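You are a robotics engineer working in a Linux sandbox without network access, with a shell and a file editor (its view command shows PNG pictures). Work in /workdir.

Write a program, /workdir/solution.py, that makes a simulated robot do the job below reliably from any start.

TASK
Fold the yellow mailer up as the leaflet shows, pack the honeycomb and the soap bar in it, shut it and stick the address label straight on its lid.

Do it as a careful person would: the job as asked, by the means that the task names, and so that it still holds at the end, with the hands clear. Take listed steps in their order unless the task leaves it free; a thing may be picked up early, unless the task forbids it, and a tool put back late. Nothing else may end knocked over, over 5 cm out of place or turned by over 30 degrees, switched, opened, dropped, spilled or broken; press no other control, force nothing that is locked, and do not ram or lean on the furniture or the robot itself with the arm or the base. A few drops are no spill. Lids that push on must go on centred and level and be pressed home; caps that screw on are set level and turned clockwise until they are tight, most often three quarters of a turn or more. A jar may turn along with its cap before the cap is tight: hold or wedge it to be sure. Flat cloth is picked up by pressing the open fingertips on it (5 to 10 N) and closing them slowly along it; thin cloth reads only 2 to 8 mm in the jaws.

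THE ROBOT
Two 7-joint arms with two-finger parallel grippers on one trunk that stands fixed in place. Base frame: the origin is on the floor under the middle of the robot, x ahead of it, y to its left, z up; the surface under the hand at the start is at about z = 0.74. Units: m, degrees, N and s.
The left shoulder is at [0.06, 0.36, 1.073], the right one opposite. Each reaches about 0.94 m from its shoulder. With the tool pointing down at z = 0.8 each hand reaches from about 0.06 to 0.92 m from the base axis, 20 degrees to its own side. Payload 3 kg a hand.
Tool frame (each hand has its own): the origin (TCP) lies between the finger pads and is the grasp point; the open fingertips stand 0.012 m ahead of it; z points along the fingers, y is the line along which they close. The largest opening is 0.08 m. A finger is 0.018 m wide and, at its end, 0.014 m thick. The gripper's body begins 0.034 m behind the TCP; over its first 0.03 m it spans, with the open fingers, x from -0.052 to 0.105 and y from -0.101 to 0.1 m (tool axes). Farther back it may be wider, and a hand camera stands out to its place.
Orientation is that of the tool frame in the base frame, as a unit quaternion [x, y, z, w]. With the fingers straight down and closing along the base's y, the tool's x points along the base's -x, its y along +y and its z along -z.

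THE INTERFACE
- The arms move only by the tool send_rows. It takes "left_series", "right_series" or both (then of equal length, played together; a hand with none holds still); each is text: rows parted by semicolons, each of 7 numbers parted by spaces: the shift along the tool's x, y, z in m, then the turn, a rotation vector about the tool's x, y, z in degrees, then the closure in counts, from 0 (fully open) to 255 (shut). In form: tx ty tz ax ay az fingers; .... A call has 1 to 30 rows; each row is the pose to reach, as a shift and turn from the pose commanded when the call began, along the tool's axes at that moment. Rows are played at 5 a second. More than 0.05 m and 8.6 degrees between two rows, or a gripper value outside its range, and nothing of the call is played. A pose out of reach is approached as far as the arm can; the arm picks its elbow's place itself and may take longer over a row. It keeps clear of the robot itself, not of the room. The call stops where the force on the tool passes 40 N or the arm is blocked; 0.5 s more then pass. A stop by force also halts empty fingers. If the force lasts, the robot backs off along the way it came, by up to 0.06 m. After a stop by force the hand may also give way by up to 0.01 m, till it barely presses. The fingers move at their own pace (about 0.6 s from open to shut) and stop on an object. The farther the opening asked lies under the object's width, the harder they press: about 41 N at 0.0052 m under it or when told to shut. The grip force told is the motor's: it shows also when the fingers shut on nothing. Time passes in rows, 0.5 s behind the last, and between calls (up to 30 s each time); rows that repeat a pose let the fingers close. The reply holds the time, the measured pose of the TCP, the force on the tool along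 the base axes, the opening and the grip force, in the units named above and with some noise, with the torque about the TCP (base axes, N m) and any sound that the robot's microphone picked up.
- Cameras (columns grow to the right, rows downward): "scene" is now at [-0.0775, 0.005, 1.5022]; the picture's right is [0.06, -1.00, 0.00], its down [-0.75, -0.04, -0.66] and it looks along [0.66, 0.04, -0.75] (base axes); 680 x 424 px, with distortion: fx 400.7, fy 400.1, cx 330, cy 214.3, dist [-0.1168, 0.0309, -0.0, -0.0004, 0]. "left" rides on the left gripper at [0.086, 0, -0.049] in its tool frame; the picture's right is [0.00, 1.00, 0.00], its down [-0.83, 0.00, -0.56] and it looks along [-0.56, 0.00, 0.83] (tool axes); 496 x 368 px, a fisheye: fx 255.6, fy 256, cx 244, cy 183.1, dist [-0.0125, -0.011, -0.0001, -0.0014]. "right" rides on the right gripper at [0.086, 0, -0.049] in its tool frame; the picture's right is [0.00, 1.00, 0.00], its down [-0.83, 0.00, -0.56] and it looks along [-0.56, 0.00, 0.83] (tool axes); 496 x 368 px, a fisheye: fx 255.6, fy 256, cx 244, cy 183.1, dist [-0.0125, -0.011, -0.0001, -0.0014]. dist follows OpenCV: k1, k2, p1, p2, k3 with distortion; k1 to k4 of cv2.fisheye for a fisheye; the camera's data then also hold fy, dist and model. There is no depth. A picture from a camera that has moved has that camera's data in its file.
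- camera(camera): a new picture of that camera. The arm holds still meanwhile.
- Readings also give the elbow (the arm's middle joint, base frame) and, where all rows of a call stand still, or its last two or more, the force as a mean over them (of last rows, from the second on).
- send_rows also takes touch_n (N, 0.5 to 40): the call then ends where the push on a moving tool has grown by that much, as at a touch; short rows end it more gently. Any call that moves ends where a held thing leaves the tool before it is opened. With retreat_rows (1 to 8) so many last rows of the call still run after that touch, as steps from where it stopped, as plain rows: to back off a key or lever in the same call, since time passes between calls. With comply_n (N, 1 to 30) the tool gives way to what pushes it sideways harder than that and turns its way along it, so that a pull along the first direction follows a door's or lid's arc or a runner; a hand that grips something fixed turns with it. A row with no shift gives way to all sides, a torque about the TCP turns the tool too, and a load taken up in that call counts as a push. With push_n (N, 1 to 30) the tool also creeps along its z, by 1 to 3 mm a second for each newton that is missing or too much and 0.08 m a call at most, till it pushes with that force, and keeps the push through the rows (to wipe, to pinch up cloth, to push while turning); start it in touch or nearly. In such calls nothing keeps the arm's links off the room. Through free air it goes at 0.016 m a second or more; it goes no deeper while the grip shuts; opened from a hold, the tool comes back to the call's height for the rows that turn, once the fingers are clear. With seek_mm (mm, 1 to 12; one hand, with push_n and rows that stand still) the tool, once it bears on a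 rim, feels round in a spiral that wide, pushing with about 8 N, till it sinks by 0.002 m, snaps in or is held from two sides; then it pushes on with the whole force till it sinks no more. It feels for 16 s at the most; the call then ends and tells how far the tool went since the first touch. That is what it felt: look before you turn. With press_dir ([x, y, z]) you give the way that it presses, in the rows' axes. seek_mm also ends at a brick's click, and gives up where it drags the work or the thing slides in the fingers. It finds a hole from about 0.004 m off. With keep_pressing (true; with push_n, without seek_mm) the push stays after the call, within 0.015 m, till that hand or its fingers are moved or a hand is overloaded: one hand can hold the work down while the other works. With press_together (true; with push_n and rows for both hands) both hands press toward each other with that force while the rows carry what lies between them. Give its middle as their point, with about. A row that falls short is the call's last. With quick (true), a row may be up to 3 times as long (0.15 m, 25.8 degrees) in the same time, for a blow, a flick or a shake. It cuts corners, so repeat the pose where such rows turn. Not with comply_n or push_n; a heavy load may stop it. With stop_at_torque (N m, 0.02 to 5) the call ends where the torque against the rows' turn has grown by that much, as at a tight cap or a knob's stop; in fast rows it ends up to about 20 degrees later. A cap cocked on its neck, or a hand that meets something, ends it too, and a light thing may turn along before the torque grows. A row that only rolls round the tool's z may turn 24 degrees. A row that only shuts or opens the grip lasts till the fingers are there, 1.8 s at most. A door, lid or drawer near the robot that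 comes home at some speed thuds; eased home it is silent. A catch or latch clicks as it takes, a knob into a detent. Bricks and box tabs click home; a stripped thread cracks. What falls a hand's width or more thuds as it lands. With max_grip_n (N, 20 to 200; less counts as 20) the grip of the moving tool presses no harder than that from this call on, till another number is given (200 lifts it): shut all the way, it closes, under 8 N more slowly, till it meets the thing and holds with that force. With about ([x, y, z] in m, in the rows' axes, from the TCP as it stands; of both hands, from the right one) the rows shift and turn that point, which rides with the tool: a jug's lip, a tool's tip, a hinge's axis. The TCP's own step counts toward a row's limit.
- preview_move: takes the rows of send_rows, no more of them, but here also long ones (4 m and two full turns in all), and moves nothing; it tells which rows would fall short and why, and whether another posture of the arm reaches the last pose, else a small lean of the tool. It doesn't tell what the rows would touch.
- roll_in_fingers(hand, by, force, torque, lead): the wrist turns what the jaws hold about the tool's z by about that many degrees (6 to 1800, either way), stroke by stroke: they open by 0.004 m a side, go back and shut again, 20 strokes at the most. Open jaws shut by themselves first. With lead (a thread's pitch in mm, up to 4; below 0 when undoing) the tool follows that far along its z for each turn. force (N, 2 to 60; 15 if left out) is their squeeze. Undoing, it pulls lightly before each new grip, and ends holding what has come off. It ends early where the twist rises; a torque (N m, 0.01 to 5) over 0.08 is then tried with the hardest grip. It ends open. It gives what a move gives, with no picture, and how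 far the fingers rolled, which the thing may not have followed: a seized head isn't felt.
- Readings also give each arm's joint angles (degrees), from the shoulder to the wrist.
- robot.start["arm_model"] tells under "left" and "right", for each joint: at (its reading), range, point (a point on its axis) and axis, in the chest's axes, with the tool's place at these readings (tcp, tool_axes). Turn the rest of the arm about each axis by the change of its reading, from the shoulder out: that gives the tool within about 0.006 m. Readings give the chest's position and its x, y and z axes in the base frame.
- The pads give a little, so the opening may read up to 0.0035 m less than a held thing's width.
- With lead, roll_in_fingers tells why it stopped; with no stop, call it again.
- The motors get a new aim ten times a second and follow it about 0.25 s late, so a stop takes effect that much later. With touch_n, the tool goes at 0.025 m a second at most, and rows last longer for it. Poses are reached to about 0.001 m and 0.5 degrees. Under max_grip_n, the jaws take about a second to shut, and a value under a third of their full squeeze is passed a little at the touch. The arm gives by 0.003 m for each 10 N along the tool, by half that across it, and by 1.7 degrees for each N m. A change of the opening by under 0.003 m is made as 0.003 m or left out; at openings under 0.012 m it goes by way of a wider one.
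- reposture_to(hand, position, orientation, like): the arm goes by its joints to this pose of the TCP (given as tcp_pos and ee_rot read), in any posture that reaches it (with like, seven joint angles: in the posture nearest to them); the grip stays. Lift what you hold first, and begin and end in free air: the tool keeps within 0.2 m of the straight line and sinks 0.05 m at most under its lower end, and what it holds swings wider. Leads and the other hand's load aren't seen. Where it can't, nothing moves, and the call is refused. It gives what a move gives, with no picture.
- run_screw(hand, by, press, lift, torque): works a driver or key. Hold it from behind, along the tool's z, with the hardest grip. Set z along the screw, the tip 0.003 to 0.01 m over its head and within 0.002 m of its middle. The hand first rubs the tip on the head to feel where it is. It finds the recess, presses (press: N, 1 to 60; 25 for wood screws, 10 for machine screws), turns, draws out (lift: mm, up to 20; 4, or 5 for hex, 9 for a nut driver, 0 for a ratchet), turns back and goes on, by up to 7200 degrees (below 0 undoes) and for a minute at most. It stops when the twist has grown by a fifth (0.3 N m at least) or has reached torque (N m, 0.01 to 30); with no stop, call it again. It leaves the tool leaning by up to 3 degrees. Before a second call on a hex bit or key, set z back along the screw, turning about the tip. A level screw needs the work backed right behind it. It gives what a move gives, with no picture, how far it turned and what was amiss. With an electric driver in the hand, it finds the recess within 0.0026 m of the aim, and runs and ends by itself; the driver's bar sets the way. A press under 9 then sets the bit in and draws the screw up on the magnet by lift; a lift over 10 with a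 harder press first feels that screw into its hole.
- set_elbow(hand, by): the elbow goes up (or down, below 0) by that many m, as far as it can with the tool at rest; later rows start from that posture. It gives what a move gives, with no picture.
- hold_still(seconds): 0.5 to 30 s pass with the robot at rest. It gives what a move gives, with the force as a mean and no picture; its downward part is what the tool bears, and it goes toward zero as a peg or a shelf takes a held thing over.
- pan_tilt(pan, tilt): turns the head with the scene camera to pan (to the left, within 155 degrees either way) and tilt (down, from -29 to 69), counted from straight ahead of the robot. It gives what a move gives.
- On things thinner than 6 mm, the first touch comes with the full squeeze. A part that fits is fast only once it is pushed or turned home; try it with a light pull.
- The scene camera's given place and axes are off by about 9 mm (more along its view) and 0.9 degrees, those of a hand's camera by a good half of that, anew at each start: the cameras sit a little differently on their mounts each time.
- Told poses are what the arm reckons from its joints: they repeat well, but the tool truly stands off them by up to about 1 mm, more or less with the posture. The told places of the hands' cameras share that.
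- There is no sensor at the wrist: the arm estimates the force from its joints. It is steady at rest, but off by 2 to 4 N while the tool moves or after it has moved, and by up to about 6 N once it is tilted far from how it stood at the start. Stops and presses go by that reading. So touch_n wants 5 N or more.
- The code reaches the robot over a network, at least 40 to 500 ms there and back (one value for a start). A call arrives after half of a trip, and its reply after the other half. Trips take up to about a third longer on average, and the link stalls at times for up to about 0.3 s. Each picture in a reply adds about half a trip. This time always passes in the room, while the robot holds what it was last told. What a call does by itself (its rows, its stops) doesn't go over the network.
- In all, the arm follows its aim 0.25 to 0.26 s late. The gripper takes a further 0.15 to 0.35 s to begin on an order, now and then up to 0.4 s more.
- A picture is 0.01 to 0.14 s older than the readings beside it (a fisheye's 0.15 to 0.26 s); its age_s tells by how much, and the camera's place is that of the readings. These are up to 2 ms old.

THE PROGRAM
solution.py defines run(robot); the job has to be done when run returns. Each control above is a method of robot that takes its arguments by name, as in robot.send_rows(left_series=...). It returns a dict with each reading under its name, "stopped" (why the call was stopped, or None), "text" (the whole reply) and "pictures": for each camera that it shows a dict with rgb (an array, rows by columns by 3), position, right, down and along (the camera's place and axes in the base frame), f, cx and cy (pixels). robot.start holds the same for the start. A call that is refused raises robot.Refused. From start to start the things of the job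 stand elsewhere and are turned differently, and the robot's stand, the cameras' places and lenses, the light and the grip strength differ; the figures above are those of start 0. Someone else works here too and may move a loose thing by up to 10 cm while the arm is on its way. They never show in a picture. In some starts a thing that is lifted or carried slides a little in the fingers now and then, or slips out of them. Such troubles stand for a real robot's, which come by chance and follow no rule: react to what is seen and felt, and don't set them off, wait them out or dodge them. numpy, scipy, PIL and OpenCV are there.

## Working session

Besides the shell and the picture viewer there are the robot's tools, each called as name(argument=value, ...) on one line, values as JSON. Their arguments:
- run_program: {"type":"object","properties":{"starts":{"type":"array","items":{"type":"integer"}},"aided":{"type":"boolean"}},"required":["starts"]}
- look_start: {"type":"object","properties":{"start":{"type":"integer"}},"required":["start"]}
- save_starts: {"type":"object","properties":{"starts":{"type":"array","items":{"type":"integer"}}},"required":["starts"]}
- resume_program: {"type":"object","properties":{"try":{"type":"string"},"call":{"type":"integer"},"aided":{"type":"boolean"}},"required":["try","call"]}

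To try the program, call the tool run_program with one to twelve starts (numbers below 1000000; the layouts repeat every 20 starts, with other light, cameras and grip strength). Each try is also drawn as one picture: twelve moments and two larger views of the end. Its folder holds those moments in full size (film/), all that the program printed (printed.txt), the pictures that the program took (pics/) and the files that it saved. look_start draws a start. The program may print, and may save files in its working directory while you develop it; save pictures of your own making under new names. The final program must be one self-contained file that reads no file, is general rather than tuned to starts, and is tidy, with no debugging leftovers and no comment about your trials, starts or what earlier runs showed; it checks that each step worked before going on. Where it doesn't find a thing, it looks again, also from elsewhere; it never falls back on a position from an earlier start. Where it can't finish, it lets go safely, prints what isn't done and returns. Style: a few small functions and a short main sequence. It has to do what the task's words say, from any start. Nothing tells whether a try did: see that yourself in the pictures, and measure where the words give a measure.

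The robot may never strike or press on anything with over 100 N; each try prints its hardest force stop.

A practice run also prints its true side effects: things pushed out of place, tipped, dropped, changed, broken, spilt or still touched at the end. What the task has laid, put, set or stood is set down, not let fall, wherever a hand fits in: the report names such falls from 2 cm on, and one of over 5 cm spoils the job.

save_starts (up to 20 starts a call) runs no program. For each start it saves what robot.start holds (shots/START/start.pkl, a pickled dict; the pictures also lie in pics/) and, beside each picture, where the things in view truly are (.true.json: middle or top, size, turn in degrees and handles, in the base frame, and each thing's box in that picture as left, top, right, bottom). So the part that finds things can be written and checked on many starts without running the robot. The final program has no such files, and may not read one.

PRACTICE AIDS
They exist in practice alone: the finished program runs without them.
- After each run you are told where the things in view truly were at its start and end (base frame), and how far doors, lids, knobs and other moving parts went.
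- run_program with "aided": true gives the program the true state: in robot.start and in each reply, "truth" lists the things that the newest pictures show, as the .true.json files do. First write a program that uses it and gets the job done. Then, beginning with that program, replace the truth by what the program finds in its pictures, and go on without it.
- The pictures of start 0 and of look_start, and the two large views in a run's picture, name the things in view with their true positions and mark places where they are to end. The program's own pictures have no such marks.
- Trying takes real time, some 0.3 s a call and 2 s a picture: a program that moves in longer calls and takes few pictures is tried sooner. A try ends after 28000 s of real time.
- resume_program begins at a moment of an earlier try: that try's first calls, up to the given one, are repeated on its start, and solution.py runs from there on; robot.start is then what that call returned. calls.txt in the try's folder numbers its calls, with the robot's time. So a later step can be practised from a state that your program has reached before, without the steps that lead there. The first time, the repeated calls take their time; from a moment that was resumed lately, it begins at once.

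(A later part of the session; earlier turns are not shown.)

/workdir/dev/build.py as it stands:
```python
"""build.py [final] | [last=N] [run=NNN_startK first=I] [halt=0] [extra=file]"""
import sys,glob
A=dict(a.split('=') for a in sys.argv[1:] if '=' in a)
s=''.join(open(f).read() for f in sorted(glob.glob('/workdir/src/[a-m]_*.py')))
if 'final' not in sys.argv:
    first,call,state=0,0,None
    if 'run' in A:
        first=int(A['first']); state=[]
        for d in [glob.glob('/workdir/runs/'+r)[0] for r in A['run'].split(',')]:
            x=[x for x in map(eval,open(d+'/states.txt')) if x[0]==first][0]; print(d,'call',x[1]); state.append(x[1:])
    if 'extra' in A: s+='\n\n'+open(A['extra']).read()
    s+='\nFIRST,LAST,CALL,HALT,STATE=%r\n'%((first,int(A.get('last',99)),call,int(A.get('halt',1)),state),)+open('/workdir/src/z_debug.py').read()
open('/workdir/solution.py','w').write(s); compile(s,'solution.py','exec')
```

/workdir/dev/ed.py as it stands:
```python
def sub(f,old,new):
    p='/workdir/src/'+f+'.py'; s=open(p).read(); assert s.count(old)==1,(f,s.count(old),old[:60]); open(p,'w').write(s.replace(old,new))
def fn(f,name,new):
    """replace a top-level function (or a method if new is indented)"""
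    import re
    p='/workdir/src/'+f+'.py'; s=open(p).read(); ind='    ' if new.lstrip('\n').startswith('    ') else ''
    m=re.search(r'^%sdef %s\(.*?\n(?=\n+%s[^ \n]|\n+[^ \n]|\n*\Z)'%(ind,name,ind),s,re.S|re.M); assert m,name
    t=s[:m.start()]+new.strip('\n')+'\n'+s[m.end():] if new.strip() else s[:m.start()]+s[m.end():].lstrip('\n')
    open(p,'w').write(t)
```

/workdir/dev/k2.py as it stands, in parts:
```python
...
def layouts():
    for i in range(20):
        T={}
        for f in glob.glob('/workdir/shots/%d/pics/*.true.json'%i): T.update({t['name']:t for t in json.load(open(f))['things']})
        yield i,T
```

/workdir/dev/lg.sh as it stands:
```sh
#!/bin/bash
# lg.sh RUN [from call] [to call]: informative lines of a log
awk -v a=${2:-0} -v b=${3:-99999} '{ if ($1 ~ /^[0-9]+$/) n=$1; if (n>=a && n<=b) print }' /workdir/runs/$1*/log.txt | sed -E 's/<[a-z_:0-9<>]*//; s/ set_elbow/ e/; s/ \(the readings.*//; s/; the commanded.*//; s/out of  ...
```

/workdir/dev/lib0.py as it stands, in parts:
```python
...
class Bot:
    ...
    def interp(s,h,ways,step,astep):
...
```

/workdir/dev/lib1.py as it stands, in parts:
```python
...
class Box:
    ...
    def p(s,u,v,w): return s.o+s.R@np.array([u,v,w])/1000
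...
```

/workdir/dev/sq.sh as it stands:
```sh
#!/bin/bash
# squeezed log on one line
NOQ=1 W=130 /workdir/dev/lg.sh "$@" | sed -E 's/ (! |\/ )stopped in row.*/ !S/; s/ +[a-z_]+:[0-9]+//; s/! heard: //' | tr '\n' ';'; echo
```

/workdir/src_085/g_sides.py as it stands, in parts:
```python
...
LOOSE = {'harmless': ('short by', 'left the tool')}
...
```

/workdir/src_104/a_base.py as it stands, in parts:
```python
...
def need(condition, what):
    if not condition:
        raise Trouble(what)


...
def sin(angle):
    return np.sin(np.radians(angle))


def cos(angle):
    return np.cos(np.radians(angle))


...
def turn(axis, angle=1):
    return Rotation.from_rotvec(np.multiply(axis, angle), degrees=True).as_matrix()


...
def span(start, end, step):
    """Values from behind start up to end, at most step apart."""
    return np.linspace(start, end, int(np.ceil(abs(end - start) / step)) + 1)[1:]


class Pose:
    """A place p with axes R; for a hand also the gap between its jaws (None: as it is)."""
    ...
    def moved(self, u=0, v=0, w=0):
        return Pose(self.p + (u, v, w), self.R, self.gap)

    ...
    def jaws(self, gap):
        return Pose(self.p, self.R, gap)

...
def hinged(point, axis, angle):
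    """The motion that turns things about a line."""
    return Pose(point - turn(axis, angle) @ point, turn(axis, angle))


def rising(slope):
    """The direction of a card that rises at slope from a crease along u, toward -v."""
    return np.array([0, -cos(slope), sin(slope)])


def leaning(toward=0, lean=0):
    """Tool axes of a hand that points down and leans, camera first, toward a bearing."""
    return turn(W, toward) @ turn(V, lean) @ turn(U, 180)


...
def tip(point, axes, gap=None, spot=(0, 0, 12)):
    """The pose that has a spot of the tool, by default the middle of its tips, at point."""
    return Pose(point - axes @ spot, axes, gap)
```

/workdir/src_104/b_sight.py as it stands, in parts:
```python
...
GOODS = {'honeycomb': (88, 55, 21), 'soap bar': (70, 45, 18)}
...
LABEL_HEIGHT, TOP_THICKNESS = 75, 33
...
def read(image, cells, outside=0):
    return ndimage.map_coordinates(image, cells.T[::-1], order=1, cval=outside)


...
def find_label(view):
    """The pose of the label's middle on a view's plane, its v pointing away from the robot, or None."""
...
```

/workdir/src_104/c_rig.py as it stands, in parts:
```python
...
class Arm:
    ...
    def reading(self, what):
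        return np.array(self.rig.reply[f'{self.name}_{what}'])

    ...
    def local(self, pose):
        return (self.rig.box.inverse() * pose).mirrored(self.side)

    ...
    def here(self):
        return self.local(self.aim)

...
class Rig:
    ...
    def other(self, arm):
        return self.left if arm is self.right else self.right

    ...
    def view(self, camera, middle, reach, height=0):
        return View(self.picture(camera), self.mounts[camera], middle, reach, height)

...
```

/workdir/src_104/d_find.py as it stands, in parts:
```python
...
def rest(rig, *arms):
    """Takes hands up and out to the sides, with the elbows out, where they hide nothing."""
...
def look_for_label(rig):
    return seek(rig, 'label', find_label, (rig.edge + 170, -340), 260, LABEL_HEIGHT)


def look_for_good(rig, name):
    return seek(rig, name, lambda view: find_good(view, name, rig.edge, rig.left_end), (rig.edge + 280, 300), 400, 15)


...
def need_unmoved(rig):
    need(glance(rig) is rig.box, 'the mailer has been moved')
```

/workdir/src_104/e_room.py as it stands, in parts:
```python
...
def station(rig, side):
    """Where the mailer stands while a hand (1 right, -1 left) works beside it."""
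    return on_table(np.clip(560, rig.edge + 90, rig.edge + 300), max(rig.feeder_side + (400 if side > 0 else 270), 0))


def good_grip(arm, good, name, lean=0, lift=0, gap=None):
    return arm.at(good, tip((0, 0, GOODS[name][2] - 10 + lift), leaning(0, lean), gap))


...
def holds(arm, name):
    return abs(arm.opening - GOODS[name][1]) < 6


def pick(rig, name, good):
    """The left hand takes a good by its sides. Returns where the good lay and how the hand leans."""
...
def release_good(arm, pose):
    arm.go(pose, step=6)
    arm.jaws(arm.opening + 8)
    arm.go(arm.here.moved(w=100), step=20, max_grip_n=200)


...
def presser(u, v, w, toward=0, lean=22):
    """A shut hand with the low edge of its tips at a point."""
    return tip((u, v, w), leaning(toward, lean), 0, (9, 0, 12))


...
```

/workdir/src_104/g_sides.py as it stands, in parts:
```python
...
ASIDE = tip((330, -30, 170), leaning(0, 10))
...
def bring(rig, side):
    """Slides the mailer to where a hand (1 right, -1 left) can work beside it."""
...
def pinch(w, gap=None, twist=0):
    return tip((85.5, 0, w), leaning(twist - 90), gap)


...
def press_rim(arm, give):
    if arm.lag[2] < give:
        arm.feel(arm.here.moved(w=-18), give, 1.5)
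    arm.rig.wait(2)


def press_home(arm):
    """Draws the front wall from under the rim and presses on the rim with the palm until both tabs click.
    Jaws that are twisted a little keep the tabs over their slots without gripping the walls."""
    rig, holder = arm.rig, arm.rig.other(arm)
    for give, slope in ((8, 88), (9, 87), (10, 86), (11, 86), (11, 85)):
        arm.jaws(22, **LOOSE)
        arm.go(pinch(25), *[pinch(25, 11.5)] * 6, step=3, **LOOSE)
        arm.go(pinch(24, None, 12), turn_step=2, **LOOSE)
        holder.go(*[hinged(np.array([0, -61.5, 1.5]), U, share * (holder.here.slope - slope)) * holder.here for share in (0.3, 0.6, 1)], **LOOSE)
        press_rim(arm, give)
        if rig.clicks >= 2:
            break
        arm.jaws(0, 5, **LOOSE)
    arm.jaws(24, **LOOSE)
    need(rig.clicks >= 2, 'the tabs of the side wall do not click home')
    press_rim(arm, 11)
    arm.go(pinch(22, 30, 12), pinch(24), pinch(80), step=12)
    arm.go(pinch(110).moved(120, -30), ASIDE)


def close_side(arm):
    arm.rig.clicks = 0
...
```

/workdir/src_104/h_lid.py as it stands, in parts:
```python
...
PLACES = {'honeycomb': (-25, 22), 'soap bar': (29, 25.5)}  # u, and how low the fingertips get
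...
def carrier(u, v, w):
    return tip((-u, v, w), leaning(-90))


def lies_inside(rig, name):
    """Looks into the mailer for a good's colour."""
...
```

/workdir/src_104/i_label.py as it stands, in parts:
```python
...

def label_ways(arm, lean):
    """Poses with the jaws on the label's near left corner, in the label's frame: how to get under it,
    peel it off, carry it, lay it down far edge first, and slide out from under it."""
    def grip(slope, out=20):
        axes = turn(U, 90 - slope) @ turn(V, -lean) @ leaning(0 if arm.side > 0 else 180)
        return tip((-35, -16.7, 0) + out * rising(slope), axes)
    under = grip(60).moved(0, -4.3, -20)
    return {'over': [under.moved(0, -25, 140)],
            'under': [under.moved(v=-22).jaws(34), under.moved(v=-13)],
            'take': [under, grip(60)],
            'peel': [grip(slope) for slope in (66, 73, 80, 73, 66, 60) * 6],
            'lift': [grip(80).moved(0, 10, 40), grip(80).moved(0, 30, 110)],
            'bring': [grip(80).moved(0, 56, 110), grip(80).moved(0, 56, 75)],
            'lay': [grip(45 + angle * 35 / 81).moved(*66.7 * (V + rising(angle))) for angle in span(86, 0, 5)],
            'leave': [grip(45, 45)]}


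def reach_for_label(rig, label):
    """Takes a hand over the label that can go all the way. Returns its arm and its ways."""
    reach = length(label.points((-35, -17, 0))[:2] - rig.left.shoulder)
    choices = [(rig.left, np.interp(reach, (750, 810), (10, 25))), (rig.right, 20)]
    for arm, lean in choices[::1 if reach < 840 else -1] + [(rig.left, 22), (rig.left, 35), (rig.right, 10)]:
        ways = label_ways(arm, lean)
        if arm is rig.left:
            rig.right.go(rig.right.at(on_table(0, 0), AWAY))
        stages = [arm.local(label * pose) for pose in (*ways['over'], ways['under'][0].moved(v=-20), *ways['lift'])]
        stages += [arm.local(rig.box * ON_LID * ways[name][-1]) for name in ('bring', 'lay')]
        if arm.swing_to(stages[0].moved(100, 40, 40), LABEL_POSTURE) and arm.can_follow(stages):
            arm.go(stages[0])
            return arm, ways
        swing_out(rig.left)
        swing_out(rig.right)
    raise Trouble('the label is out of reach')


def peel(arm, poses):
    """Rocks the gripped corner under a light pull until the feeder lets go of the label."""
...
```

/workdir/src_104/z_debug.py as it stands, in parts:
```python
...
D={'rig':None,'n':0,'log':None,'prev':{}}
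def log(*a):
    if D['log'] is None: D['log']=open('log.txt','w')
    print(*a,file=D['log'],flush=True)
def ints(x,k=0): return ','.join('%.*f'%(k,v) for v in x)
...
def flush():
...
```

View /workdir/runs/104_start209/film/11_740s.png

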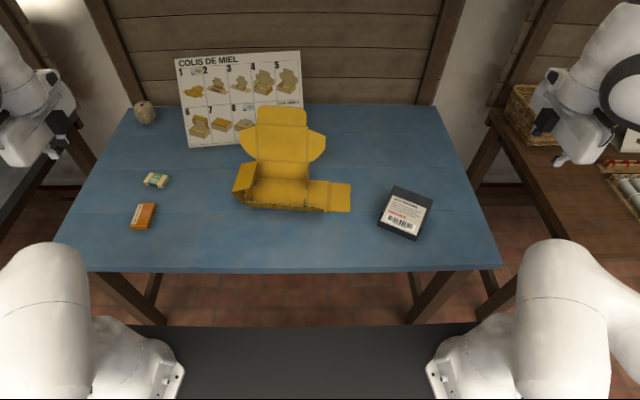

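```bash
cd /workdir && dev/sq.sh 104_start209 439 520; for s in 108 205 209 210 211 212 214 246; do echo -n "$s: "; grep -n "click" runs/104_start$s/log.txt | cut -d: -f2 | cut -d' ' -f1 | tr '\n' ' '; echo -n " cycles: "; grep -c "press_home:1110" runs/104_start$s/log.txt; done
```

```text
439 llag(0,1,2) F=86 tab(81.3,6.1,90.4);441 llag(0,1,5) Lt=66 Li=113;442 Lt=68 Li=111 tab(80.7,5.6,90.3);443 llag(-0,1,8);445 llag(-0,1,11);448 lo=22.9 Lt=65 Li=107 tab(73.7,6.7,89.5);449 llag(-0,0,-0) lo=12.4 Li=112 tab(77.7,6.3,89.9);450 Li=116 tab(81.5,6.1,90.3);453 llag(0,1,2);454 tab(81.0,5.9,90.4);455 llag(0,1,5) Li=113;456 Lt=68 Li=111;457 llag(0,1,8) tab(80.8,5.5,90.3);459 llag(0,1,11);463 llag(-0,2,13) lo=22.7 Lt=65 Li=107 tab(73.8,6.7,89.5);464 llag(0,1,-0) lo=12.2 Lt=63 Li=113 tab(77.9,6.4,89.9);465 Li=116 tab(81.1,6.2,90.4);468 llag(0,1,2);470 llag(0,1,5) Li=114 tab(80.6,5.9,90.4);471 Lt=67 Li=112;472 llag(0,1,8) Lt=69 Li=110 tab(80.2,5.5,90.3);474 llag(-0,1,11);478 llag(-0,2,13) lo=24.7 Lt=64 Li=107 tab(72.1,7.1,89.4);TROUBLE the tabs of the side wall do not click home;479 llag(1,1,0) lo=39.8 Li=100 tab(63.5,9.6,89.0);480 llag(0,-2,-13) Lo=82 Lt=43 Li=77 tab(36.5,46.9,81.6);481 rlag(-0,-0,0) ro=17.8 F=82 tab(36.5,47.4,81.6);482 rlag(1,-1,-4);483 F=64 Li=69;484 llag(1,3,-13) B=77 lfe=85;485 llag(2,8,-12);486 reposture_to;487 llag(-0,0,-0);488 rlag(-1,-1,-2) Lt=38;489 reposture_to;490 rlag(0,1,-0);491 llag(0,-2,-0) rlag(-1,-1,-1) Lo=52;  sight 3 559.6,78.1,-90.3 err -0.4,-0.9 -0.3 77,1 share 0.77;498 lo=35.6 box(-1,0,1,0,0);  sight 1 559.6,77.9,-90.0 err -0.4,-1.1 -0.0 81,-8 share 0.78;506 llag(1,-2,1) lo=2.9 F=62 Ro=0;507 llag(0,-2,6) lo=4.7 ro=76.5 F=70 Lt=41 tab(69.8,76.6,50.7) box(-1,5,4,-1,3);509 llag(0,-1,11) Lt=38 Li=74 tab(70.0,75.7,50.6) box(0,9,7,-2,5);512 Lt=35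 tab(70.7,77.3,50.8) box(-1,11,3,-4,1) !S;TROUBLE stopped in row 5 (right hand): the force on the tool passed its limit at 43 N;513 llag(-0,-1,-2) lo=21.2 ro=79.9 F=64 Lt=37 tab(70.7,77.8,50.7) box(-1,18,1,-6,0);514 B=74 Li=71 tab(71.3,79.4,50.7);518 llag(-1,7,-1);519 llag(-1,12,2);520 reposture_to;
108: 488 620  cycles: 3
205: 458 590  cycles: 3
209: TROUBLE  cycles: 5
210: 445 576  cycles: 2
211: 464 597  cycles: 2
212: 462 602  cycles: 2
214: 499 652  cycles: 3
246: 486 636  cycles: 4
```

```bash
cd /workdir && NOQ=1 W=170 dev/lg.sh 104_start211 683 735 | grep -E "honey|good|TROUBLE|stopped"; python3 - <<'E'
exec(open('dev/k2.py').read())
for i,T in layouts():
    t=T['address label']; print(i,[round(1000*c) for c in t['centre'][:2]],round(t['yaw']),end=' | ')
E
```

```text
685 e pick:779 honey(-382,41,11,-90,0)
686  pack:1175 honey(-231,-19,40,-90,0)
689  pack:1177 lo=39.4 honey(-146,-21,10,-112,0) ! stopped in row 9 (left hand): the held thing left the tool
TROUBLE stopped in row 9 (left hand): the held thing left the tool
  good honeycomb ('501,145,-22', 'err 0.7,-0.0 -0.1') 0.86
  good honeycomb ('499,145,-22', 'err -1.1,-0.0 0.1') 0.94
  good honeycomb ('498,145,-22', 'err -2.0,0.4 0.1') 0.92
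732  pick:778 box(8,1,1,1,0) ! stopped in row 2 (left hand): the force on the tool changed by as much as was asked
TROUBLE stopped in row 2 (left hand): the force on the tool changed by as much as was asked
0 [500, -268] -104 | 1 [682, -403] -54 | 2 [599, -350] -78 | 3 [457, -348] -68 | 4 [507, -296] -73 | 5 [639, -449] -69 | 6 [326, -258] -63 | 7 [557, -382] -109 | 8 [349, -254] -120 | 9 [436, -268] -119 | 10 [512, -283] -69 | 11 [332, -375] -108 | 12 [474, -296] -65 | 13 [493, -393] -73 | 14 [473, -295] -98 | 15 [531, -333] -59 | 16 [454, -393] -84 | 17 [499, -347] -58 | 18 [498, -377] -100 | 19 [481, -283] -129 | 
```

```bash
cd /workdir && python3 - <<'E'
exec(open('dev/ed.py').read())
fn('src/i_label.py','label_ways','''def label_ways(arm, lean, steep):
    """Poses with the jaws on the label's near left corner, in the label's frame: how to get under it,
    peel it off, carry it, lay it down far edge first, and slide out from under it."""
    def grip(slope, out=20):
        axes = turn(U, 90 - slope) @ turn(V, -lean) @ leaning(0 if arm.side > 0 else 180)
        return tip((-35, -16.7, 0) + out * rising(slope), axes)

    def scoop(out, near_pad):
        gap = 17 / cos(steep)
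        return grip(steep, out).moved(*(gap / 2 - near_pad) * rising(steep + 90)).jaws(gap)
    under, raised = scoop(35.5 * cos(steep) - 13, 35.5 * sin(steep)), scoop(20, 17)
    return {'over': [under.moved(0, -25, 140)],
            'under': [under.moved(v=-22), under.moved(v=-13)],
            'take': [under, raised, *[raised.jaws(34)] * 4, grip(steep)],
            'peel': [grip(steep + swing) for swing in (6, 13, 20, 13, 6, 0) * 6],
            'lift': [grip(80).moved(0, 10, 40), grip(80).moved(0, 30, 110)],
            'bring': [grip(80).moved(0, 56, 110), grip(80).moved(0, 56, 75)],
            'lay': [grip(45 + angle * 35 / 81).moved(*66.7 * (V + rising(angle))) for angle in span(86, 0, 5)],
            'leave': [grip(45, 45)]}
''')
sub('src/i_label.py',"ways = label_ways(arm, lean)","ways = label_ways(arm, lean, np.interp(label.p[0], (330, 420), (74, 60)))")
sub('src/i_label.py',"ways['under'][0].moved(v=-20)","ways['under'][0].moved(v=-10)")
fn('src/g_sides.py','press_home','''def press_home(arm):
    """Draws the front wall from under the rim and presses on the rim with the palm until both tabs click.
    Jaws that are twisted a little keep the tabs over their slots without gripping the walls."""
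    rig, holder = arm.rig, arm.rig.other(arm)
    for give, slope, twist in ((9, 88, 13), (10, 87, 17), (10, 86, 21), (11, 86, 25), (11, 85, 14), (11, 85, 19)):
        arm.jaws(22, **LOOSE)
        arm.go(pinch(25), *[pinch(25, 11.5)] * 6, step=3, **LOOSE)
        arm.go(pinch(24, None, twist), turn_step=2, **LOOSE)
        holder.go(*[hinged(np.array([0, -61.5, 1.5]), U, share * (holder.here.slope - slope)) * holder.here for share in (0.3, 0.6, 1)], **LOOSE)
        press_rim(arm, give)
        if rig.clicks < 2:
            arm.go(Pose(arm.here.p, pinch(0, None, 6).R), turn_step=0.6, **LOOSE)
        if rig.clicks >= 2:
            break
        arm.jaws(0, 5, **LOOSE)
    arm.jaws(24, **LOOSE)
    need(rig.clicks >= 2, 'the tabs of the side wall do not click home')
    press_rim(arm, 11)
    arm.go(pinch(22, 30, 12), pinch(24), pinch(80), step=12)
    arm.go(pinch(110).moved(120, -30), ASIDE)
''')
fn('src/h_lid.py','pack','''def free_good(rig, name):
    """Finds a good. If it lies too close to the mailer for the open hand, a fingertip draws it away first."""
    arm, good, top = rig.left, look_for_good(rig, name), GOODS[name][2]
    u, v, _ = arm.local(good).p
    if abs(u) > 215:
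        return good
    arm.go(*[presser(u, v, top + w, 0, 12) for w in (130, 15)], step=20)
    arm.go(presser(u, v, top - 2, 0, 12), presser(260, min(v, 0), top - 2, 0, 12), step=5)
    rest(rig, arm)
    return look_for_good(rig, name)


def pack(rig, name):
    arm, (u, depth) = rig.left, PLACES[name]
    bring(rig, -1)
    rest(rig, rig.right)
    if lies_inside(rig, name):
        return
    rest(rig, arm)
    good, lean = pick(rig, name, free_good(rig, name))
    try:
        arm.go(good_grip(arm, good, name, lean, 28), carrier(-230, -20, 40), step=20)
        need_unmoved(rig)
        arm.go(carrier(-200, -20, 95), carrier(u, -20, 95), carrier(u, 5, 95), step=20)
        arm.go(carrier(u, 5, 50), touch_n=12)
    except Trouble:
        if holds(arm, name):
            arm.go(arm.here.moved(w=110 - arm.here.p[2]), carrier(-230, -20, 95), good_grip(arm, good, name, lean, 40), step=20)
            release_good(arm, good_grip(arm, good, name, lean))
        raise
    with suppress(Trouble):
        arm.go(carrier(u, 5, depth + 4), touch_n=12)
    release_good(arm, arm.here.moved(w=-4))
    need(lies_inside(rig, name), f'the {name} is not in the mailer')
''')
E
cat > dev/x2.py <<'E'
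def exp(rig):
    rig.box=station(rig,-1)
    rest(rig)
    rough = look_for_label(rig)
    arm, ways = reach_for_label(rig, rough)
    log('ARM',arm.name,ints(arm.reading('joint angles')))
    def go(frame, poses, step):
        arm.go(*[arm.local(frame * pose) for pose in poses], step=step); flush(); t=D['T']['address label']; log('   ',ints(arm.lag,1),t['foot_top_z'],t['tilt'],D['T']['label feeder']['tilt'])
    seen = find_label(rig.view(arm.name, rough.p, 170, LABEL_HEIGHT))
    go(seen, ways['under'], 20)
    go(seen, ways['take'][:2], 6)
    go(seen, ways['take'][2:], 6)
    arm.jaws(0, 5)
    peel(arm, [seen * pose for pose in ways['peel']])
    go(seen, ways['lift'], 15)
def steps(): return [('s',survey),('exp',exp)]
E
python3 dev/build.py extra=dev/x2.py && cat dev/ed.py | head -20
```

```text
def sub(f,old,new):
    p='/workdir/src/'+f+'.py'; s=open(p).read(); assert s.count(old)==1,(f,s.count(old),old[:60]); open(p,'w').write(s.replace(old,new))
def fn(f,name,new):
    """replace a top-level function (or a method if new is indented)"""
    import re
    p='/workdir/src/'+f+'.py'; s=open(p).read(); ind='    ' if new.lstrip('\n').startswith('    ') else ''
    m=re.search(r'^%sdef %s\(.*?\n(?=\n+%s[^ \n]|\n+[^ \n]|\n*\Z)'%(ind,name,ind),s,re.S|re.M); assert m,name
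    t=s[:m.start()]+new.strip('\n')+'\n'+s[m.end():] if new.strip() else s[:m.start()]+s[m.end():].lstrip('\n')
    open(p,'w').write(t)Traceback (most recent call last):
  File "<stdin>", line 2, in <module>
  File "<string>", line 6, in fn
FileNotFoundError: [Errno 2] No such file or directory: '/workdir/src/src/i_label.py.py'
```

run_program(starts=[246,211,108], aided=true)

```text
start 246: the program ran to its end; ended at 153 s after 85 calls; force stops 0; side effects: none; picture: runs/105_start246/film.png
truly, at the start (base frame, m): yellow mailer middle [0.392, 0.085, 0.741], turned -111.0 degrees; honeycomb middle [0.376, 0.402, 0.75], turned -145.0 degrees; yellow mailer inside top [0.396, 0.084, 0.743], turned -111.0 degrees; soap bar middle [0.63, 0.426, 0.749], turned -106.0 degrees; address label middle [0.326, -0.258, 0.815], turned -63.0 degrees; yellow mailer right lid wing middle [0.529, -0.075, 0.741], turned to 0.0 degrees (shut 90.0, open 0.0); yellow mailer right back ear middle [0.437, -0.053, 0.741], turned to 0.0 degrees (shut 90.0, open 0.0); yellow mailer lid middle [0.564, 0.019, 0.741], turned to -0.0 degrees (shut 90.0, open 0.0); yellow mailer back wall middle [0.479, 0.051, 0.741], turned to -0.0 degrees (shut 90.0, open 0.0); yellow mailer tuck flap middle [0.646, -0.013, 0.741], turned to -0.0 degrees (shut 90.0, open 0.0); yellow mailer right outer wall middle [0.349, -0.027, 0.741], turned to 0.0 degrees (shut 90.0, open 0.0); yellow mailer right wall top middle [0.336, -0.059, 0.741], turned to 0.0 degrees (shut 90.0, open 0.0); yellow mailer left lid wing middle [0.601, 0.112, 0.741], turned to 0.0 degrees (shut 90.0, open 0.0); yellow mailer right inner wall middle [0.324, -0.091, 0.741], turned to 0.0 degrees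 (shut 90.0, open 0.0); label feeder middle [0.355, -0.243, 0.777], turned -63.0 degrees; yellow mailer left back ear middle [0.518, 0.157, 0.741], turned to 0.0 degrees (shut 90.0, open 0.0)
truly, at the end (base frame, m): yellow mailer middle [0.392, 0.085, 0.741], turned -111.0 degrees; honeycomb middle [0.376, 0.402, 0.75], turned -145.0 degrees; yellow mailer inside top [0.396, 0.084, 0.743], turned -111.0 degrees; soap bar middle [0.63, 0.426, 0.749], turned -106.0 degrees; address label middle [0.326, -0.258, 0.815], turned -63.0 degrees; label feeder middle [0.355, -0.243, 0.777], turned -63.0 degrees; yellow mailer left inner wall middle [0.46, 0.262, 0.741], turned to 0.0 degrees (shut 90.0, open 0.0); yellow mailer left wall top middle [0.448, 0.23, 0.741], turned to 0.0 degrees (shut 90.0, open 0.0)
truly, parts that move: yellow mailer right lid wing turns from 90 (shut) to 0 (open) degrees: 0 at the start, 0 to 0 on the way, 0 at the end; yellow mailer right back ear turns from 90 (shut) to 0 (open) degrees: 0 at the start, 0 to 0 on the way, 0 at the end; yellow mailer lid turns from 90 (shut) to 0 (open) degrees: -0 at the start, -0 to -0 on the way, -0 at the end; yellow mailer back wall turns from 90 (shut) to 0 (open) degrees: -0 at the start, -0 to -0 on the way, -0 at the end; yellow mailer tuck flap turns from 90 (shut) to 0 (open) degrees: -0 at the start, -0 to -0 on the way, -0 at the end; yellow mailer right outer wall turns from 90 (shut) to 0 (open) degrees: 0 at the start, 0 to 0 on the way, 0 at the end; yellow mailer right wall top turns from 90 (shut) to 0 (open) degrees: 0 at the start, 0 to 0 on the way, 0 at the end; yellow mailer left lid wing turns from 90 (shut) to 0 (open) degrees: 0 at the start, 0 to 0 on the way, 0 at the end
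step 1 call 85 the label is out of reach

start 211: the program ran to its end; ended at 110 s after 77 calls; force stops 0; side effects: hp label is still touched; picture: runs/105_start211/film.png
truly, at the start (base frame, m): yellow mailer middle [0.507, 0.092, 0.741], turned -42.0 degrees; honeycomb middle [0.316, 0.401, 0.75], turned 178.0 degrees; yellow mailer inside top [0.51, 0.095, 0.743], turned -42.0 degrees; soap bar middle [0.449, 0.346, 0.749], turned -120.0 degrees; address label middle [0.332, -0.375, 0.815], turned -108.0 degrees; yellow mailer right front ear middle [0.529, -0.051, 0.741], turned to -0.0 degrees (shut 90.0, open 0.0); yellow mailer right wall top middle [0.622, -0.011, 0.741], turned to 0.0 degrees (shut 90.0, open 0.0); yellow mailer right inner wall middle [0.647, -0.034, 0.741], turned to 0.0 degrees (shut 90.0, open 0.0); yellow mailer left lid wing middle [0.557, 0.297, 0.741], turned to 0.0 degrees (shut 90.0, open 0.0); yellow mailer right outer wall middle [0.596, 0.012, 0.741], turned to 0.0 degrees (shut 90.0, open 0.0); yellow mailer front wall middle [0.445, 0.024, 0.741], turned to 0.0 degrees (shut 90.0, open 0.0); yellow mailer left back ear middle [0.485, 0.236, 0.741], turned to 0.0 degrees (shut 90.0, open 0.0); yellow mailer right back ear middle [0.652, 0.085, 0.741], turned to 0.0 degrees (shut 90.0, open 0.0); leaflet middle [0.838, 0.002, 0.873], turned -93.0 degrees; yellow mailer left inner wall middle [0.366, 0.219, 0.741], turned to 0.0 degrees (shut 90.0, open 0.0); yellow mailer tuck flap middle [0.689, 0.294, 0.741], turned to -0.0 degrees (shut 90.0, open 0.0)
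truly, at the end (base frame, m): yellow mailer middle [0.507, 0.092, 0.741], turned -42.0 degrees; honeycomb middle [0.316, 0.401, 0.75], turned 178.0 degrees; yellow mailer inside top [0.51, 0.095, 0.743], turned -42.0 degrees; soap bar middle [0.449, 0.346, 0.749], turned -120.0 degrees; address label middle [0.346, -0.378, 0.904], turned -110.0 degrees; label feeder middle [0.363, -0.385, 0.777], turned -108.0 degrees; yellow mailer right front ear middle [0.529, -0.051, 0.741], turned to -0.0 degrees (shut 90.0, open 0.0); yellow mailer front wall middle [0.445, 0.024, 0.741], turned to 0.0 degrees (shut 90.0, open 0.0)
truly, parts that move: yellow mailer right front ear turns from 90 (shut) to 0 (open) degrees: -0 at the start, -0 to -0 on the way, -0 at the end; yellow mailer right wall top turns from 90 (shut) to 0 (open) degrees: 0 at the start, 0 to 0 on the way, 0 at the end; yellow mailer right inner wall turns from 90 (shut) to 0 (open) degrees: 0 at the start, 0 to 0 on the way, 0 at the end; yellow mailer left lid wing turns from 90 (shut) to 0 (open) degrees: 0 at the start, 0 to 0 on the way, 0 at the end; yellow mailer right outer wall turns from 90 (shut) to 0 (open) degrees: 0 at the start, 0 to 0 on the way, 0 at the end; yellow mailer front wall turns from 90 (shut) to 0 (open) degrees: 0 at the start, 0 to 0 on the way, 0 at the end; yellow mailer left back ear turns from 90 (shut) to 0 (open) degrees: 0 at the start, 0 to 0 on the way, 0 at the end; yellow mailer right back ear turns from 90 (shut) to 0 (open) degrees: 0 at the start, 0 to 0 on the way, 0 at the end

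start 108: the program ran to its end; ended at 100 s after 78 calls; force stops 0; side effects: hp label is still touched; picture: runs/105_start108/film.png
truly, at the start (base frame, m): yellow mailer middle [0.436, 0.03, 0.741], turned 4.0 degrees; honeycomb middle [0.359, 0.374, 0.75], turned 87.0 degrees; yellow mailer inside top [0.435, 0.034, 0.743], turned 4.0 degrees; soap bar middle [0.613, 0.251, 0.749], turned -25.0 degrees; address label middle [0.349, -0.254, 0.815], turned -120.0 degrees; yellow mailer right front ear middle [0.554, -0.054, 0.741], turned to -0.0 degrees (shut 90.0, open 0.0); yellow mailer front wall middle [0.442, -0.062, 0.741], turned to 0.0 degrees (shut 90.0, open 0.0); leaflet middle [0.815, -0.01, 0.873], turned -96.0 degrees; yellow mailer right outer wall middle [0.555, 0.038, 0.741], turned to 0.0 degrees (shut 90.0, open 0.0); yellow mailer right wall top middle [0.59, 0.04, 0.741], turned to 0.0 degrees (shut 90.0, open 0.0); label feeder middle [0.378, -0.271, 0.777], turned -120.0 degrees; yellow mailer right inner wall middle [0.625, 0.042, 0.741], turned to 0.0 degrees (shut 90.0, open 0.0); yellow mailer right lid wing middle [0.524, 0.222, 0.741], turned to 0.0 degrees (shut 90.0, open 0.0); yellow mailer tuck flap middle [0.418, 0.302, 0.741], turned to -0.0 degrees (shut 90.0, open 0.0); yellow mailer lid middle [0.424, 0.214, 0.741], turned to -0.0 degrees (shut 90.0, open 0.0); yellow mailer right back ear middle [0.542, 0.129, 0.741], turned to 0.0 degrees (shut 90.0, open 0.0)
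truly, at the end (base frame, m): yellow mailer middle [0.436, 0.03, 0.741], turned 4.0 degrees; honeycomb middle [0.359, 0.374, 0.75], turned 87.0 degrees; yellow mailer inside top [0.435, 0.034, 0.743], turned 4.0 degrees; soap bar middle [0.613, 0.251, 0.749], turned -25.0 degrees; address label middle [0.362, -0.26, 0.904], turned -121.0 degrees; label feeder middle [0.378, -0.27, 0.777], turned -120.0 degrees; yellow mailer left front ear middle [0.329, -0.068, 0.741], turned to -0.0 degrees (shut 90.0, open 0.0); yellow mailer front wall middle [0.442, -0.062, 0.741], turned to 0.0 degrees (shut 90.0, open 0.0); yellow mailer right front ear middle [0.554, -0.054, 0.741], turned to -0.0 degrees (shut 90.0, open 0.0); yellow mailer left outer wall middle [0.316, 0.023, 0.741], turned to -0.0 degrees (shut 90.0, open 0.0); yellow mailer left wall top middle [0.281, 0.02, 0.741], turned to 0.0 degrees (shut 90.0, open 0.0); yellow mailer left inner wall middle [0.247, 0.018, 0.741], turned to 0.0 degrees (shut 90.0, open 0.0); yellow mailer right outer wall middle [0.555, 0.038, 0.741], turned to 0.0 degrees (shut 90.0, open 0.0); yellow mailer right wall top middle [0.59, 0.04, 0.741], turned to 0.0 degrees (shut 90.0, open 0.0); yellow mailer left back ear middle [0.318, 0.115, 0.741], turned to 0.0 degrees (shut 90.0, open 0.0); yellow mailer back wall middle [0.43, 0.123, 0.741], turned to 0.0 degrees (shut 90.0, open 0.0)
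truly, parts that move: yellow mailer right front ear turns from 90 (shut) to 0 (open) degrees: -0 at the start, -0 to -0 on the way, -0 at the end; yellow mailer front wall turns from 90 (shut) to 0 (open) degrees: 0 at the start, 0 to 0 on the way, 0 at the end; yellow mailer right outer wall turns from 90 (shut) to 0 (open) degrees: 0 at the start, 0 to 0 on the way, 0 at the end; yellow mailer right wall top turns from 90 (shut) to 0 (open) degrees: 0 at the start, 0 to 0 on the way, 0 at the end; yellow mailer right inner wall turns from 90 (shut) to 0 (open) degrees: 0 at the start, 0 to 0 on the way, 0 at the end; yellow mailer right lid wing turns from 90 (shut) to 0 (open) degrees: 0 at the start, 0 to 0 on the way, 0 at the end; yellow mailer tuck flap turns from 90 (shut) to 0 (open) degrees: -0 at the start, -0 to -0 on the way, -0 at the end; yellow mailer lid turns from 90 (shut) to 0 (open) degrees: -0 at the start, -0 to -0 on the way, -0 at the end
```

```bash
cd /workdir && python3 - <<'E'
exec(open('dev/ed.py').read())
fn('i_label','label_ways','''def label_ways(arm, lean, steep):
    """Poses with the jaws on the label's near left corner, in the label's frame: how to get under it,
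    peel it off, carry it, lay it down far edge first, and slide out from under it."""
    def grip(slope, out=20):
        axes = turn(U, 90 - slope) @ turn(V, -lean) @ leaning(0 if arm.side > 0 else 180)
        return tip((-35, -16.7, 0) + out * rising(slope), axes)

    def scoop(out, near_pad):
        gap = 17 / cos(steep)
        return grip(steep, out).moved(*(gap / 2 - near_pad) * rising(steep + 90)).jaws(gap)
    under, raised = scoop(35.5 * cos(steep) - 13, 35.5 * sin(steep)), scoop(20, 17)
    return {'over': [under.moved(0, -25, 140)],
            'under': [under.moved(v=-22), under.moved(v=-13)],
            'take': [under, raised, *[raised.jaws(34)] * 4, grip(steep)],
            'peel': [grip(steep + swing) for swing in (6, 13, 20, 13, 6, 0) * 6],
            'lift': [grip(80).moved(0, 10, 40), grip(80).moved(0, 30, 110)],
            'bring': [grip(80).moved(0, 56, 110), grip(80).moved(0, 56, 75)],
            'lay': [grip(45 + angle * 35 / 81).moved(*66.7 * (V + rising(angle))) for angle in span(86, 0, 5)],
            'leave': [grip(45, 45)]}
''')
sub('i_label',"ways = label_ways(arm, lean)","ways = label_ways(arm, lean, np.interp(label.p[0], (330, 420), (74, 60)))")
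sub('i_label',"ways['under'][0].moved(v=-20)","ways['under'][0].moved(v=-10)")
fn('g_sides','press_home','''def press_home(arm):
    """Draws the front wall from under the rim and presses on the rim with the palm until both tabs click.
    Jaws that are twisted a little keep the tabs over their slots without gripping the walls."""
    rig, holder = arm.rig, arm.rig.other(arm)
    for give, slope, twist in ((9, 88, 13), (10, 87, 17), (10, 86, 21), (11, 86, 25), (11, 85, 14), (11, 85, 19)):
        arm.jaws(22, **LOOSE)
        arm.go(pinch(25), *[pinch(25, 11.5)] * 6, step=3, **LOOSE)
        arm.go(pinch(24, None, twist), turn_step=2, **LOOSE)
        holder.go(*[hinged(np.array([0, -61.5, 1.5]), U, share * (holder.here.slope - slope)) * holder.here for share in (0.3, 0.6, 1)], **LOOSE)
        press_rim(arm, give)
        if rig.clicks < 2:
            arm.go(Pose(arm.here.p, pinch(0, None, 6).R), turn_step=0.6, **LOOSE)
        if rig.clicks >= 2:
            break
        arm.jaws(0, 5, **LOOSE)
    arm.jaws(24, **LOOSE)
    need(rig.clicks >= 2, 'the tabs of the side wall do not click home')
    press_rim(arm, 11)
    arm.go(pinch(22, 30, 12), pinch(24), pinch(80), step=12)
    arm.go(pinch(110).moved(120, -30), ASIDE)
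''')
fn('h_lid','pack','''def free_good(rig, name):
    """Finds a good. If it lies too close to the mailer for the open hand, a fingertip draws it away first."""
    arm, good, top = rig.left, look_for_good(rig, name), GOODS[name][2]
    u, v, _ = arm.local(good).p
    if abs(u) > 215:
        return good
    arm.go(*[presser(u, v, top + w, 0, 12) for w in (130, 15)], step=20)
    arm.go(presser(u, v, top - 2, 0, 12), presser(260, min(v, 0), top - 2, 0, 12), step=5)
    rest(rig, arm)
    return look_for_good(rig, name)


def pack(rig, name):
    arm, (u, depth) = rig.left, PLACES[name]
    bring(rig, -1)
    rest(rig, rig.right)
    if lies_inside(rig, name):
        return
    rest(rig, arm)
    good, lean = pick(rig, name, free_good(rig, name))
    try:
        arm.go(good_grip(arm, good, name, lean, 28), carrier(-230, -20, 40), step=20)
        need_unmoved(rig)
        arm.go(carrier(-200, -20, 95), carrier(u, -20, 95), carrier(u, 5, 95), step=20)
        arm.go(carrier(u, 5, 50), touch_n=12)
    except Trouble:
        if holds(arm, name):
            arm.go(arm.here.moved(w=110 - arm.here.p[2]), carrier(-230, -20, 95), good_grip(arm, good, name, lean, 40), step=20)
            release_good(arm, good_grip(arm, good, name, lean))
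        raise
    with suppress(Trouble):
        arm.go(carrier(u, 5, depth + 4), touch_n=12)
    release_good(arm, arm.here.moved(w=-4))
    need(lies_inside(rig, name), f'the {name} is not in the mailer')
''')
E
python3 dev/build.py extra=dev/x2.py && grep -c steep solution.py; grep -E "ARM|preview" runs/105_start211/log.txt runs/105_start108/log.txt | cut -c1-220
```

```text
6
runs/105_start211/log.txt:65 preview_move can_follow:488 ! every row is in reach
runs/105_start211/log.txt:ARM left 28,42,56,101,-77,49,10
runs/105_start108/log.txt:65 preview_move can_follow:488 ! every row is in reach
runs/105_start108/log.txt:ARM left -11,50,83,127,-94,50,3
```

run_program(starts=[246], aided=true)

```text
start 246: the program ran to its end; ended at 114 s after 78 calls; force stops 0; side effects: hp label is still touched; picture: runs/106_start246/film.png
truly, at the start (base frame, m): yellow mailer middle [0.392, 0.085, 0.741], turned -111.0 degrees; honeycomb middle [0.376, 0.402, 0.75], turned -145.0 degrees; yellow mailer inside top [0.396, 0.084, 0.743], turned -111.0 degrees; soap bar middle [0.63, 0.426, 0.749], turned -106.0 degrees; address label middle [0.326, -0.258, 0.815], turned -63.0 degrees; yellow mailer right lid wing middle [0.529, -0.075, 0.741], turned to 0.0 degrees (shut 90.0, open 0.0); yellow mailer right back ear middle [0.437, -0.053, 0.741], turned to 0.0 degrees (shut 90.0, open 0.0); yellow mailer lid middle [0.564, 0.019, 0.741], turned to -0.0 degrees (shut 90.0, open 0.0); yellow mailer back wall middle [0.479, 0.051, 0.741], turned to -0.0 degrees (shut 90.0, open 0.0); yellow mailer tuck flap middle [0.646, -0.013, 0.741], turned to -0.0 degrees (shut 90.0, open 0.0); yellow mailer right outer wall middle [0.349, -0.027,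 0.741], turned to 0.0 degrees (shut 90.0, open 0.0); yellow mailer right wall top middle [0.336, -0.059, 0.741], turned to 0.0 degrees (shut 90.0, open 0.0); yellow mailer left lid wing middle [0.601, 0.112, 0.741], turned to 0.0 degrees (shut 90.0, open 0.0); yellow mailer right inner wall middle [0.324, -0.091, 0.741], turned to 0.0 degrees (shut 90.0, open 0.0); label feeder middle [0.355, -0.243, 0.777], turned -63.0 degrees; yellow mailer left back ear middle [0.518, 0.157, 0.741], turned to 0.0 degrees (shut 90.0, open 0.0)
truly, at the end (base frame, m): yellow mailer middle [0.392, 0.085, 0.741], turned -111.0 degrees; honeycomb middle [0.376, 0.402, 0.75], turned -145.0 degrees; yellow mailer inside top [0.396, 0.084, 0.743], turned -111.0 degrees; soap bar middle [0.63, 0.426, 0.749], turned -106.0 degrees; address label middle [0.339, -0.252, 0.905], turned -64.0 degrees; label feeder middle [0.355, -0.243, 0.777], turned -63.0 degrees; yellow mailer right inner wall middle [0.324, -0.091, 0.741], turned to 0.0 degrees (shut 90.0, open 0.0); yellow mailer right wall top middle [0.336, -0.059, 0.741], turned to 0.0 degrees (shut 90.0, open 0.0); yellow mailer right outer wall middle [0.349, -0.027, 0.741], turned to 0.0 degrees (shut 90.0, open 0.0); yellow mailer right back ear middle [0.437, -0.053, 0.741], turned to 0.0 degrees (shut 90.0, open 0.0); yellow mailer right front ear middle [0.266, 0.013, 0.741], turned to -0.0 degrees (shut 90.0, open 0.0); yellow mailer right lid wing middle [0.529, -0.075, 0.741], turned to 0.0 degrees (shut 90.0, open 0.0); yellow mailer back wall middle [0.479, 0.051, 0.741], turned to -0.0 degrees (shut 90.0, open 0.0); yellow mailer front wall middle [0.305, 0.119, 0.741], turned to 0.0 degrees (shut 90.0, open 0.0);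 yellow mailer lid middle [0.564, 0.019, 0.741], turned to -0.0 degrees (shut 90.0, open 0.0); yellow mailer tuck flap middle [0.646, -0.013, 0.741], turned to -0.0 degrees (shut 90.0, open 0.0)
truly, parts that move: yellow mailer right lid wing turns from 90 (shut) to 0 (open) degrees: 0 at the start, 0 to 0 on the way, 0 at the end; yellow mailer right back ear turns from 90 (shut) to 0 (open) degrees: 0 at the start, 0 to 0 on the way, 0 at the end; yellow mailer lid turns from 90 (shut) to 0 (open) degrees: -0 at the start, -0 to -0 on the way, -0 at the end; yellow mailer back wall turns from 90 (shut) to 0 (open) degrees: -0 at the start, -0 to -0 on the way, -0 at the end; yellow mailer tuck flap turns from 90 (shut) to 0 (open) degrees: -0 at the start, -0 to -0 on the way, -0 at the end; yellow mailer right outer wall turns from 90 (shut) to 0 (open) degrees: 0 at the start, 0 to 0 on the way, 0 at the end; yellow mailer right wall top turns from 90 (shut) to 0 (open) degrees: 0 at the start, 0 to 0 on the way, 0 at the end; yellow mailer left lid wing turns from 90 (shut) to 0 (open) degrees: 0 at the start, 0 to 0 on the way, 0 at the end
```

```bash
cd /workdir && W=240 dev/lg.sh 106_start246 58 200
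```

```text
60 reposture_to swing_out:606
  label ('323,-258,-63', 'err -3.3,-0.5 -0.2') 0.95
64 reposture_to reach_for_label:1305
65 preview_move can_follow:488 ! every row is in reach
66  reach_for_label:1306 lo=61.9
ARM left 39,26,40,108,-44,53,38
  label ('326,-259,-63', 'err 0.1,-0.7 0.0') 0.97
    -0.6,-0.4,-0.1 [0.814, 0.816] 0 0
70  exp:1417 addre(342,65,86,48,0)
    -0.3,0.0,-0.6 [0.814, 0.839] 0 0
71  exp:1418 lo=34.1
    -0.5,0.3,-0.7 [0.814, 0.839] 0 0
72  exp:1419 lo=0.2 addre(341,68,91,48,0)
75  peel:1317 addre(341,68,93,48,5)
76  peel:1317 addre(341,69,95,48,9)
77  peel:1317 addre(341,69,96,48,14)
78  exp:1421 addre(334,70,165,47,85)
    -0.4,1.1,-0.2 [0.855, 0.954] 85 0
STEP 2 78 t114 real103
```

```bash
cd /workdir && python3 dev/build.py halt=0
```

```text
(no output)
```

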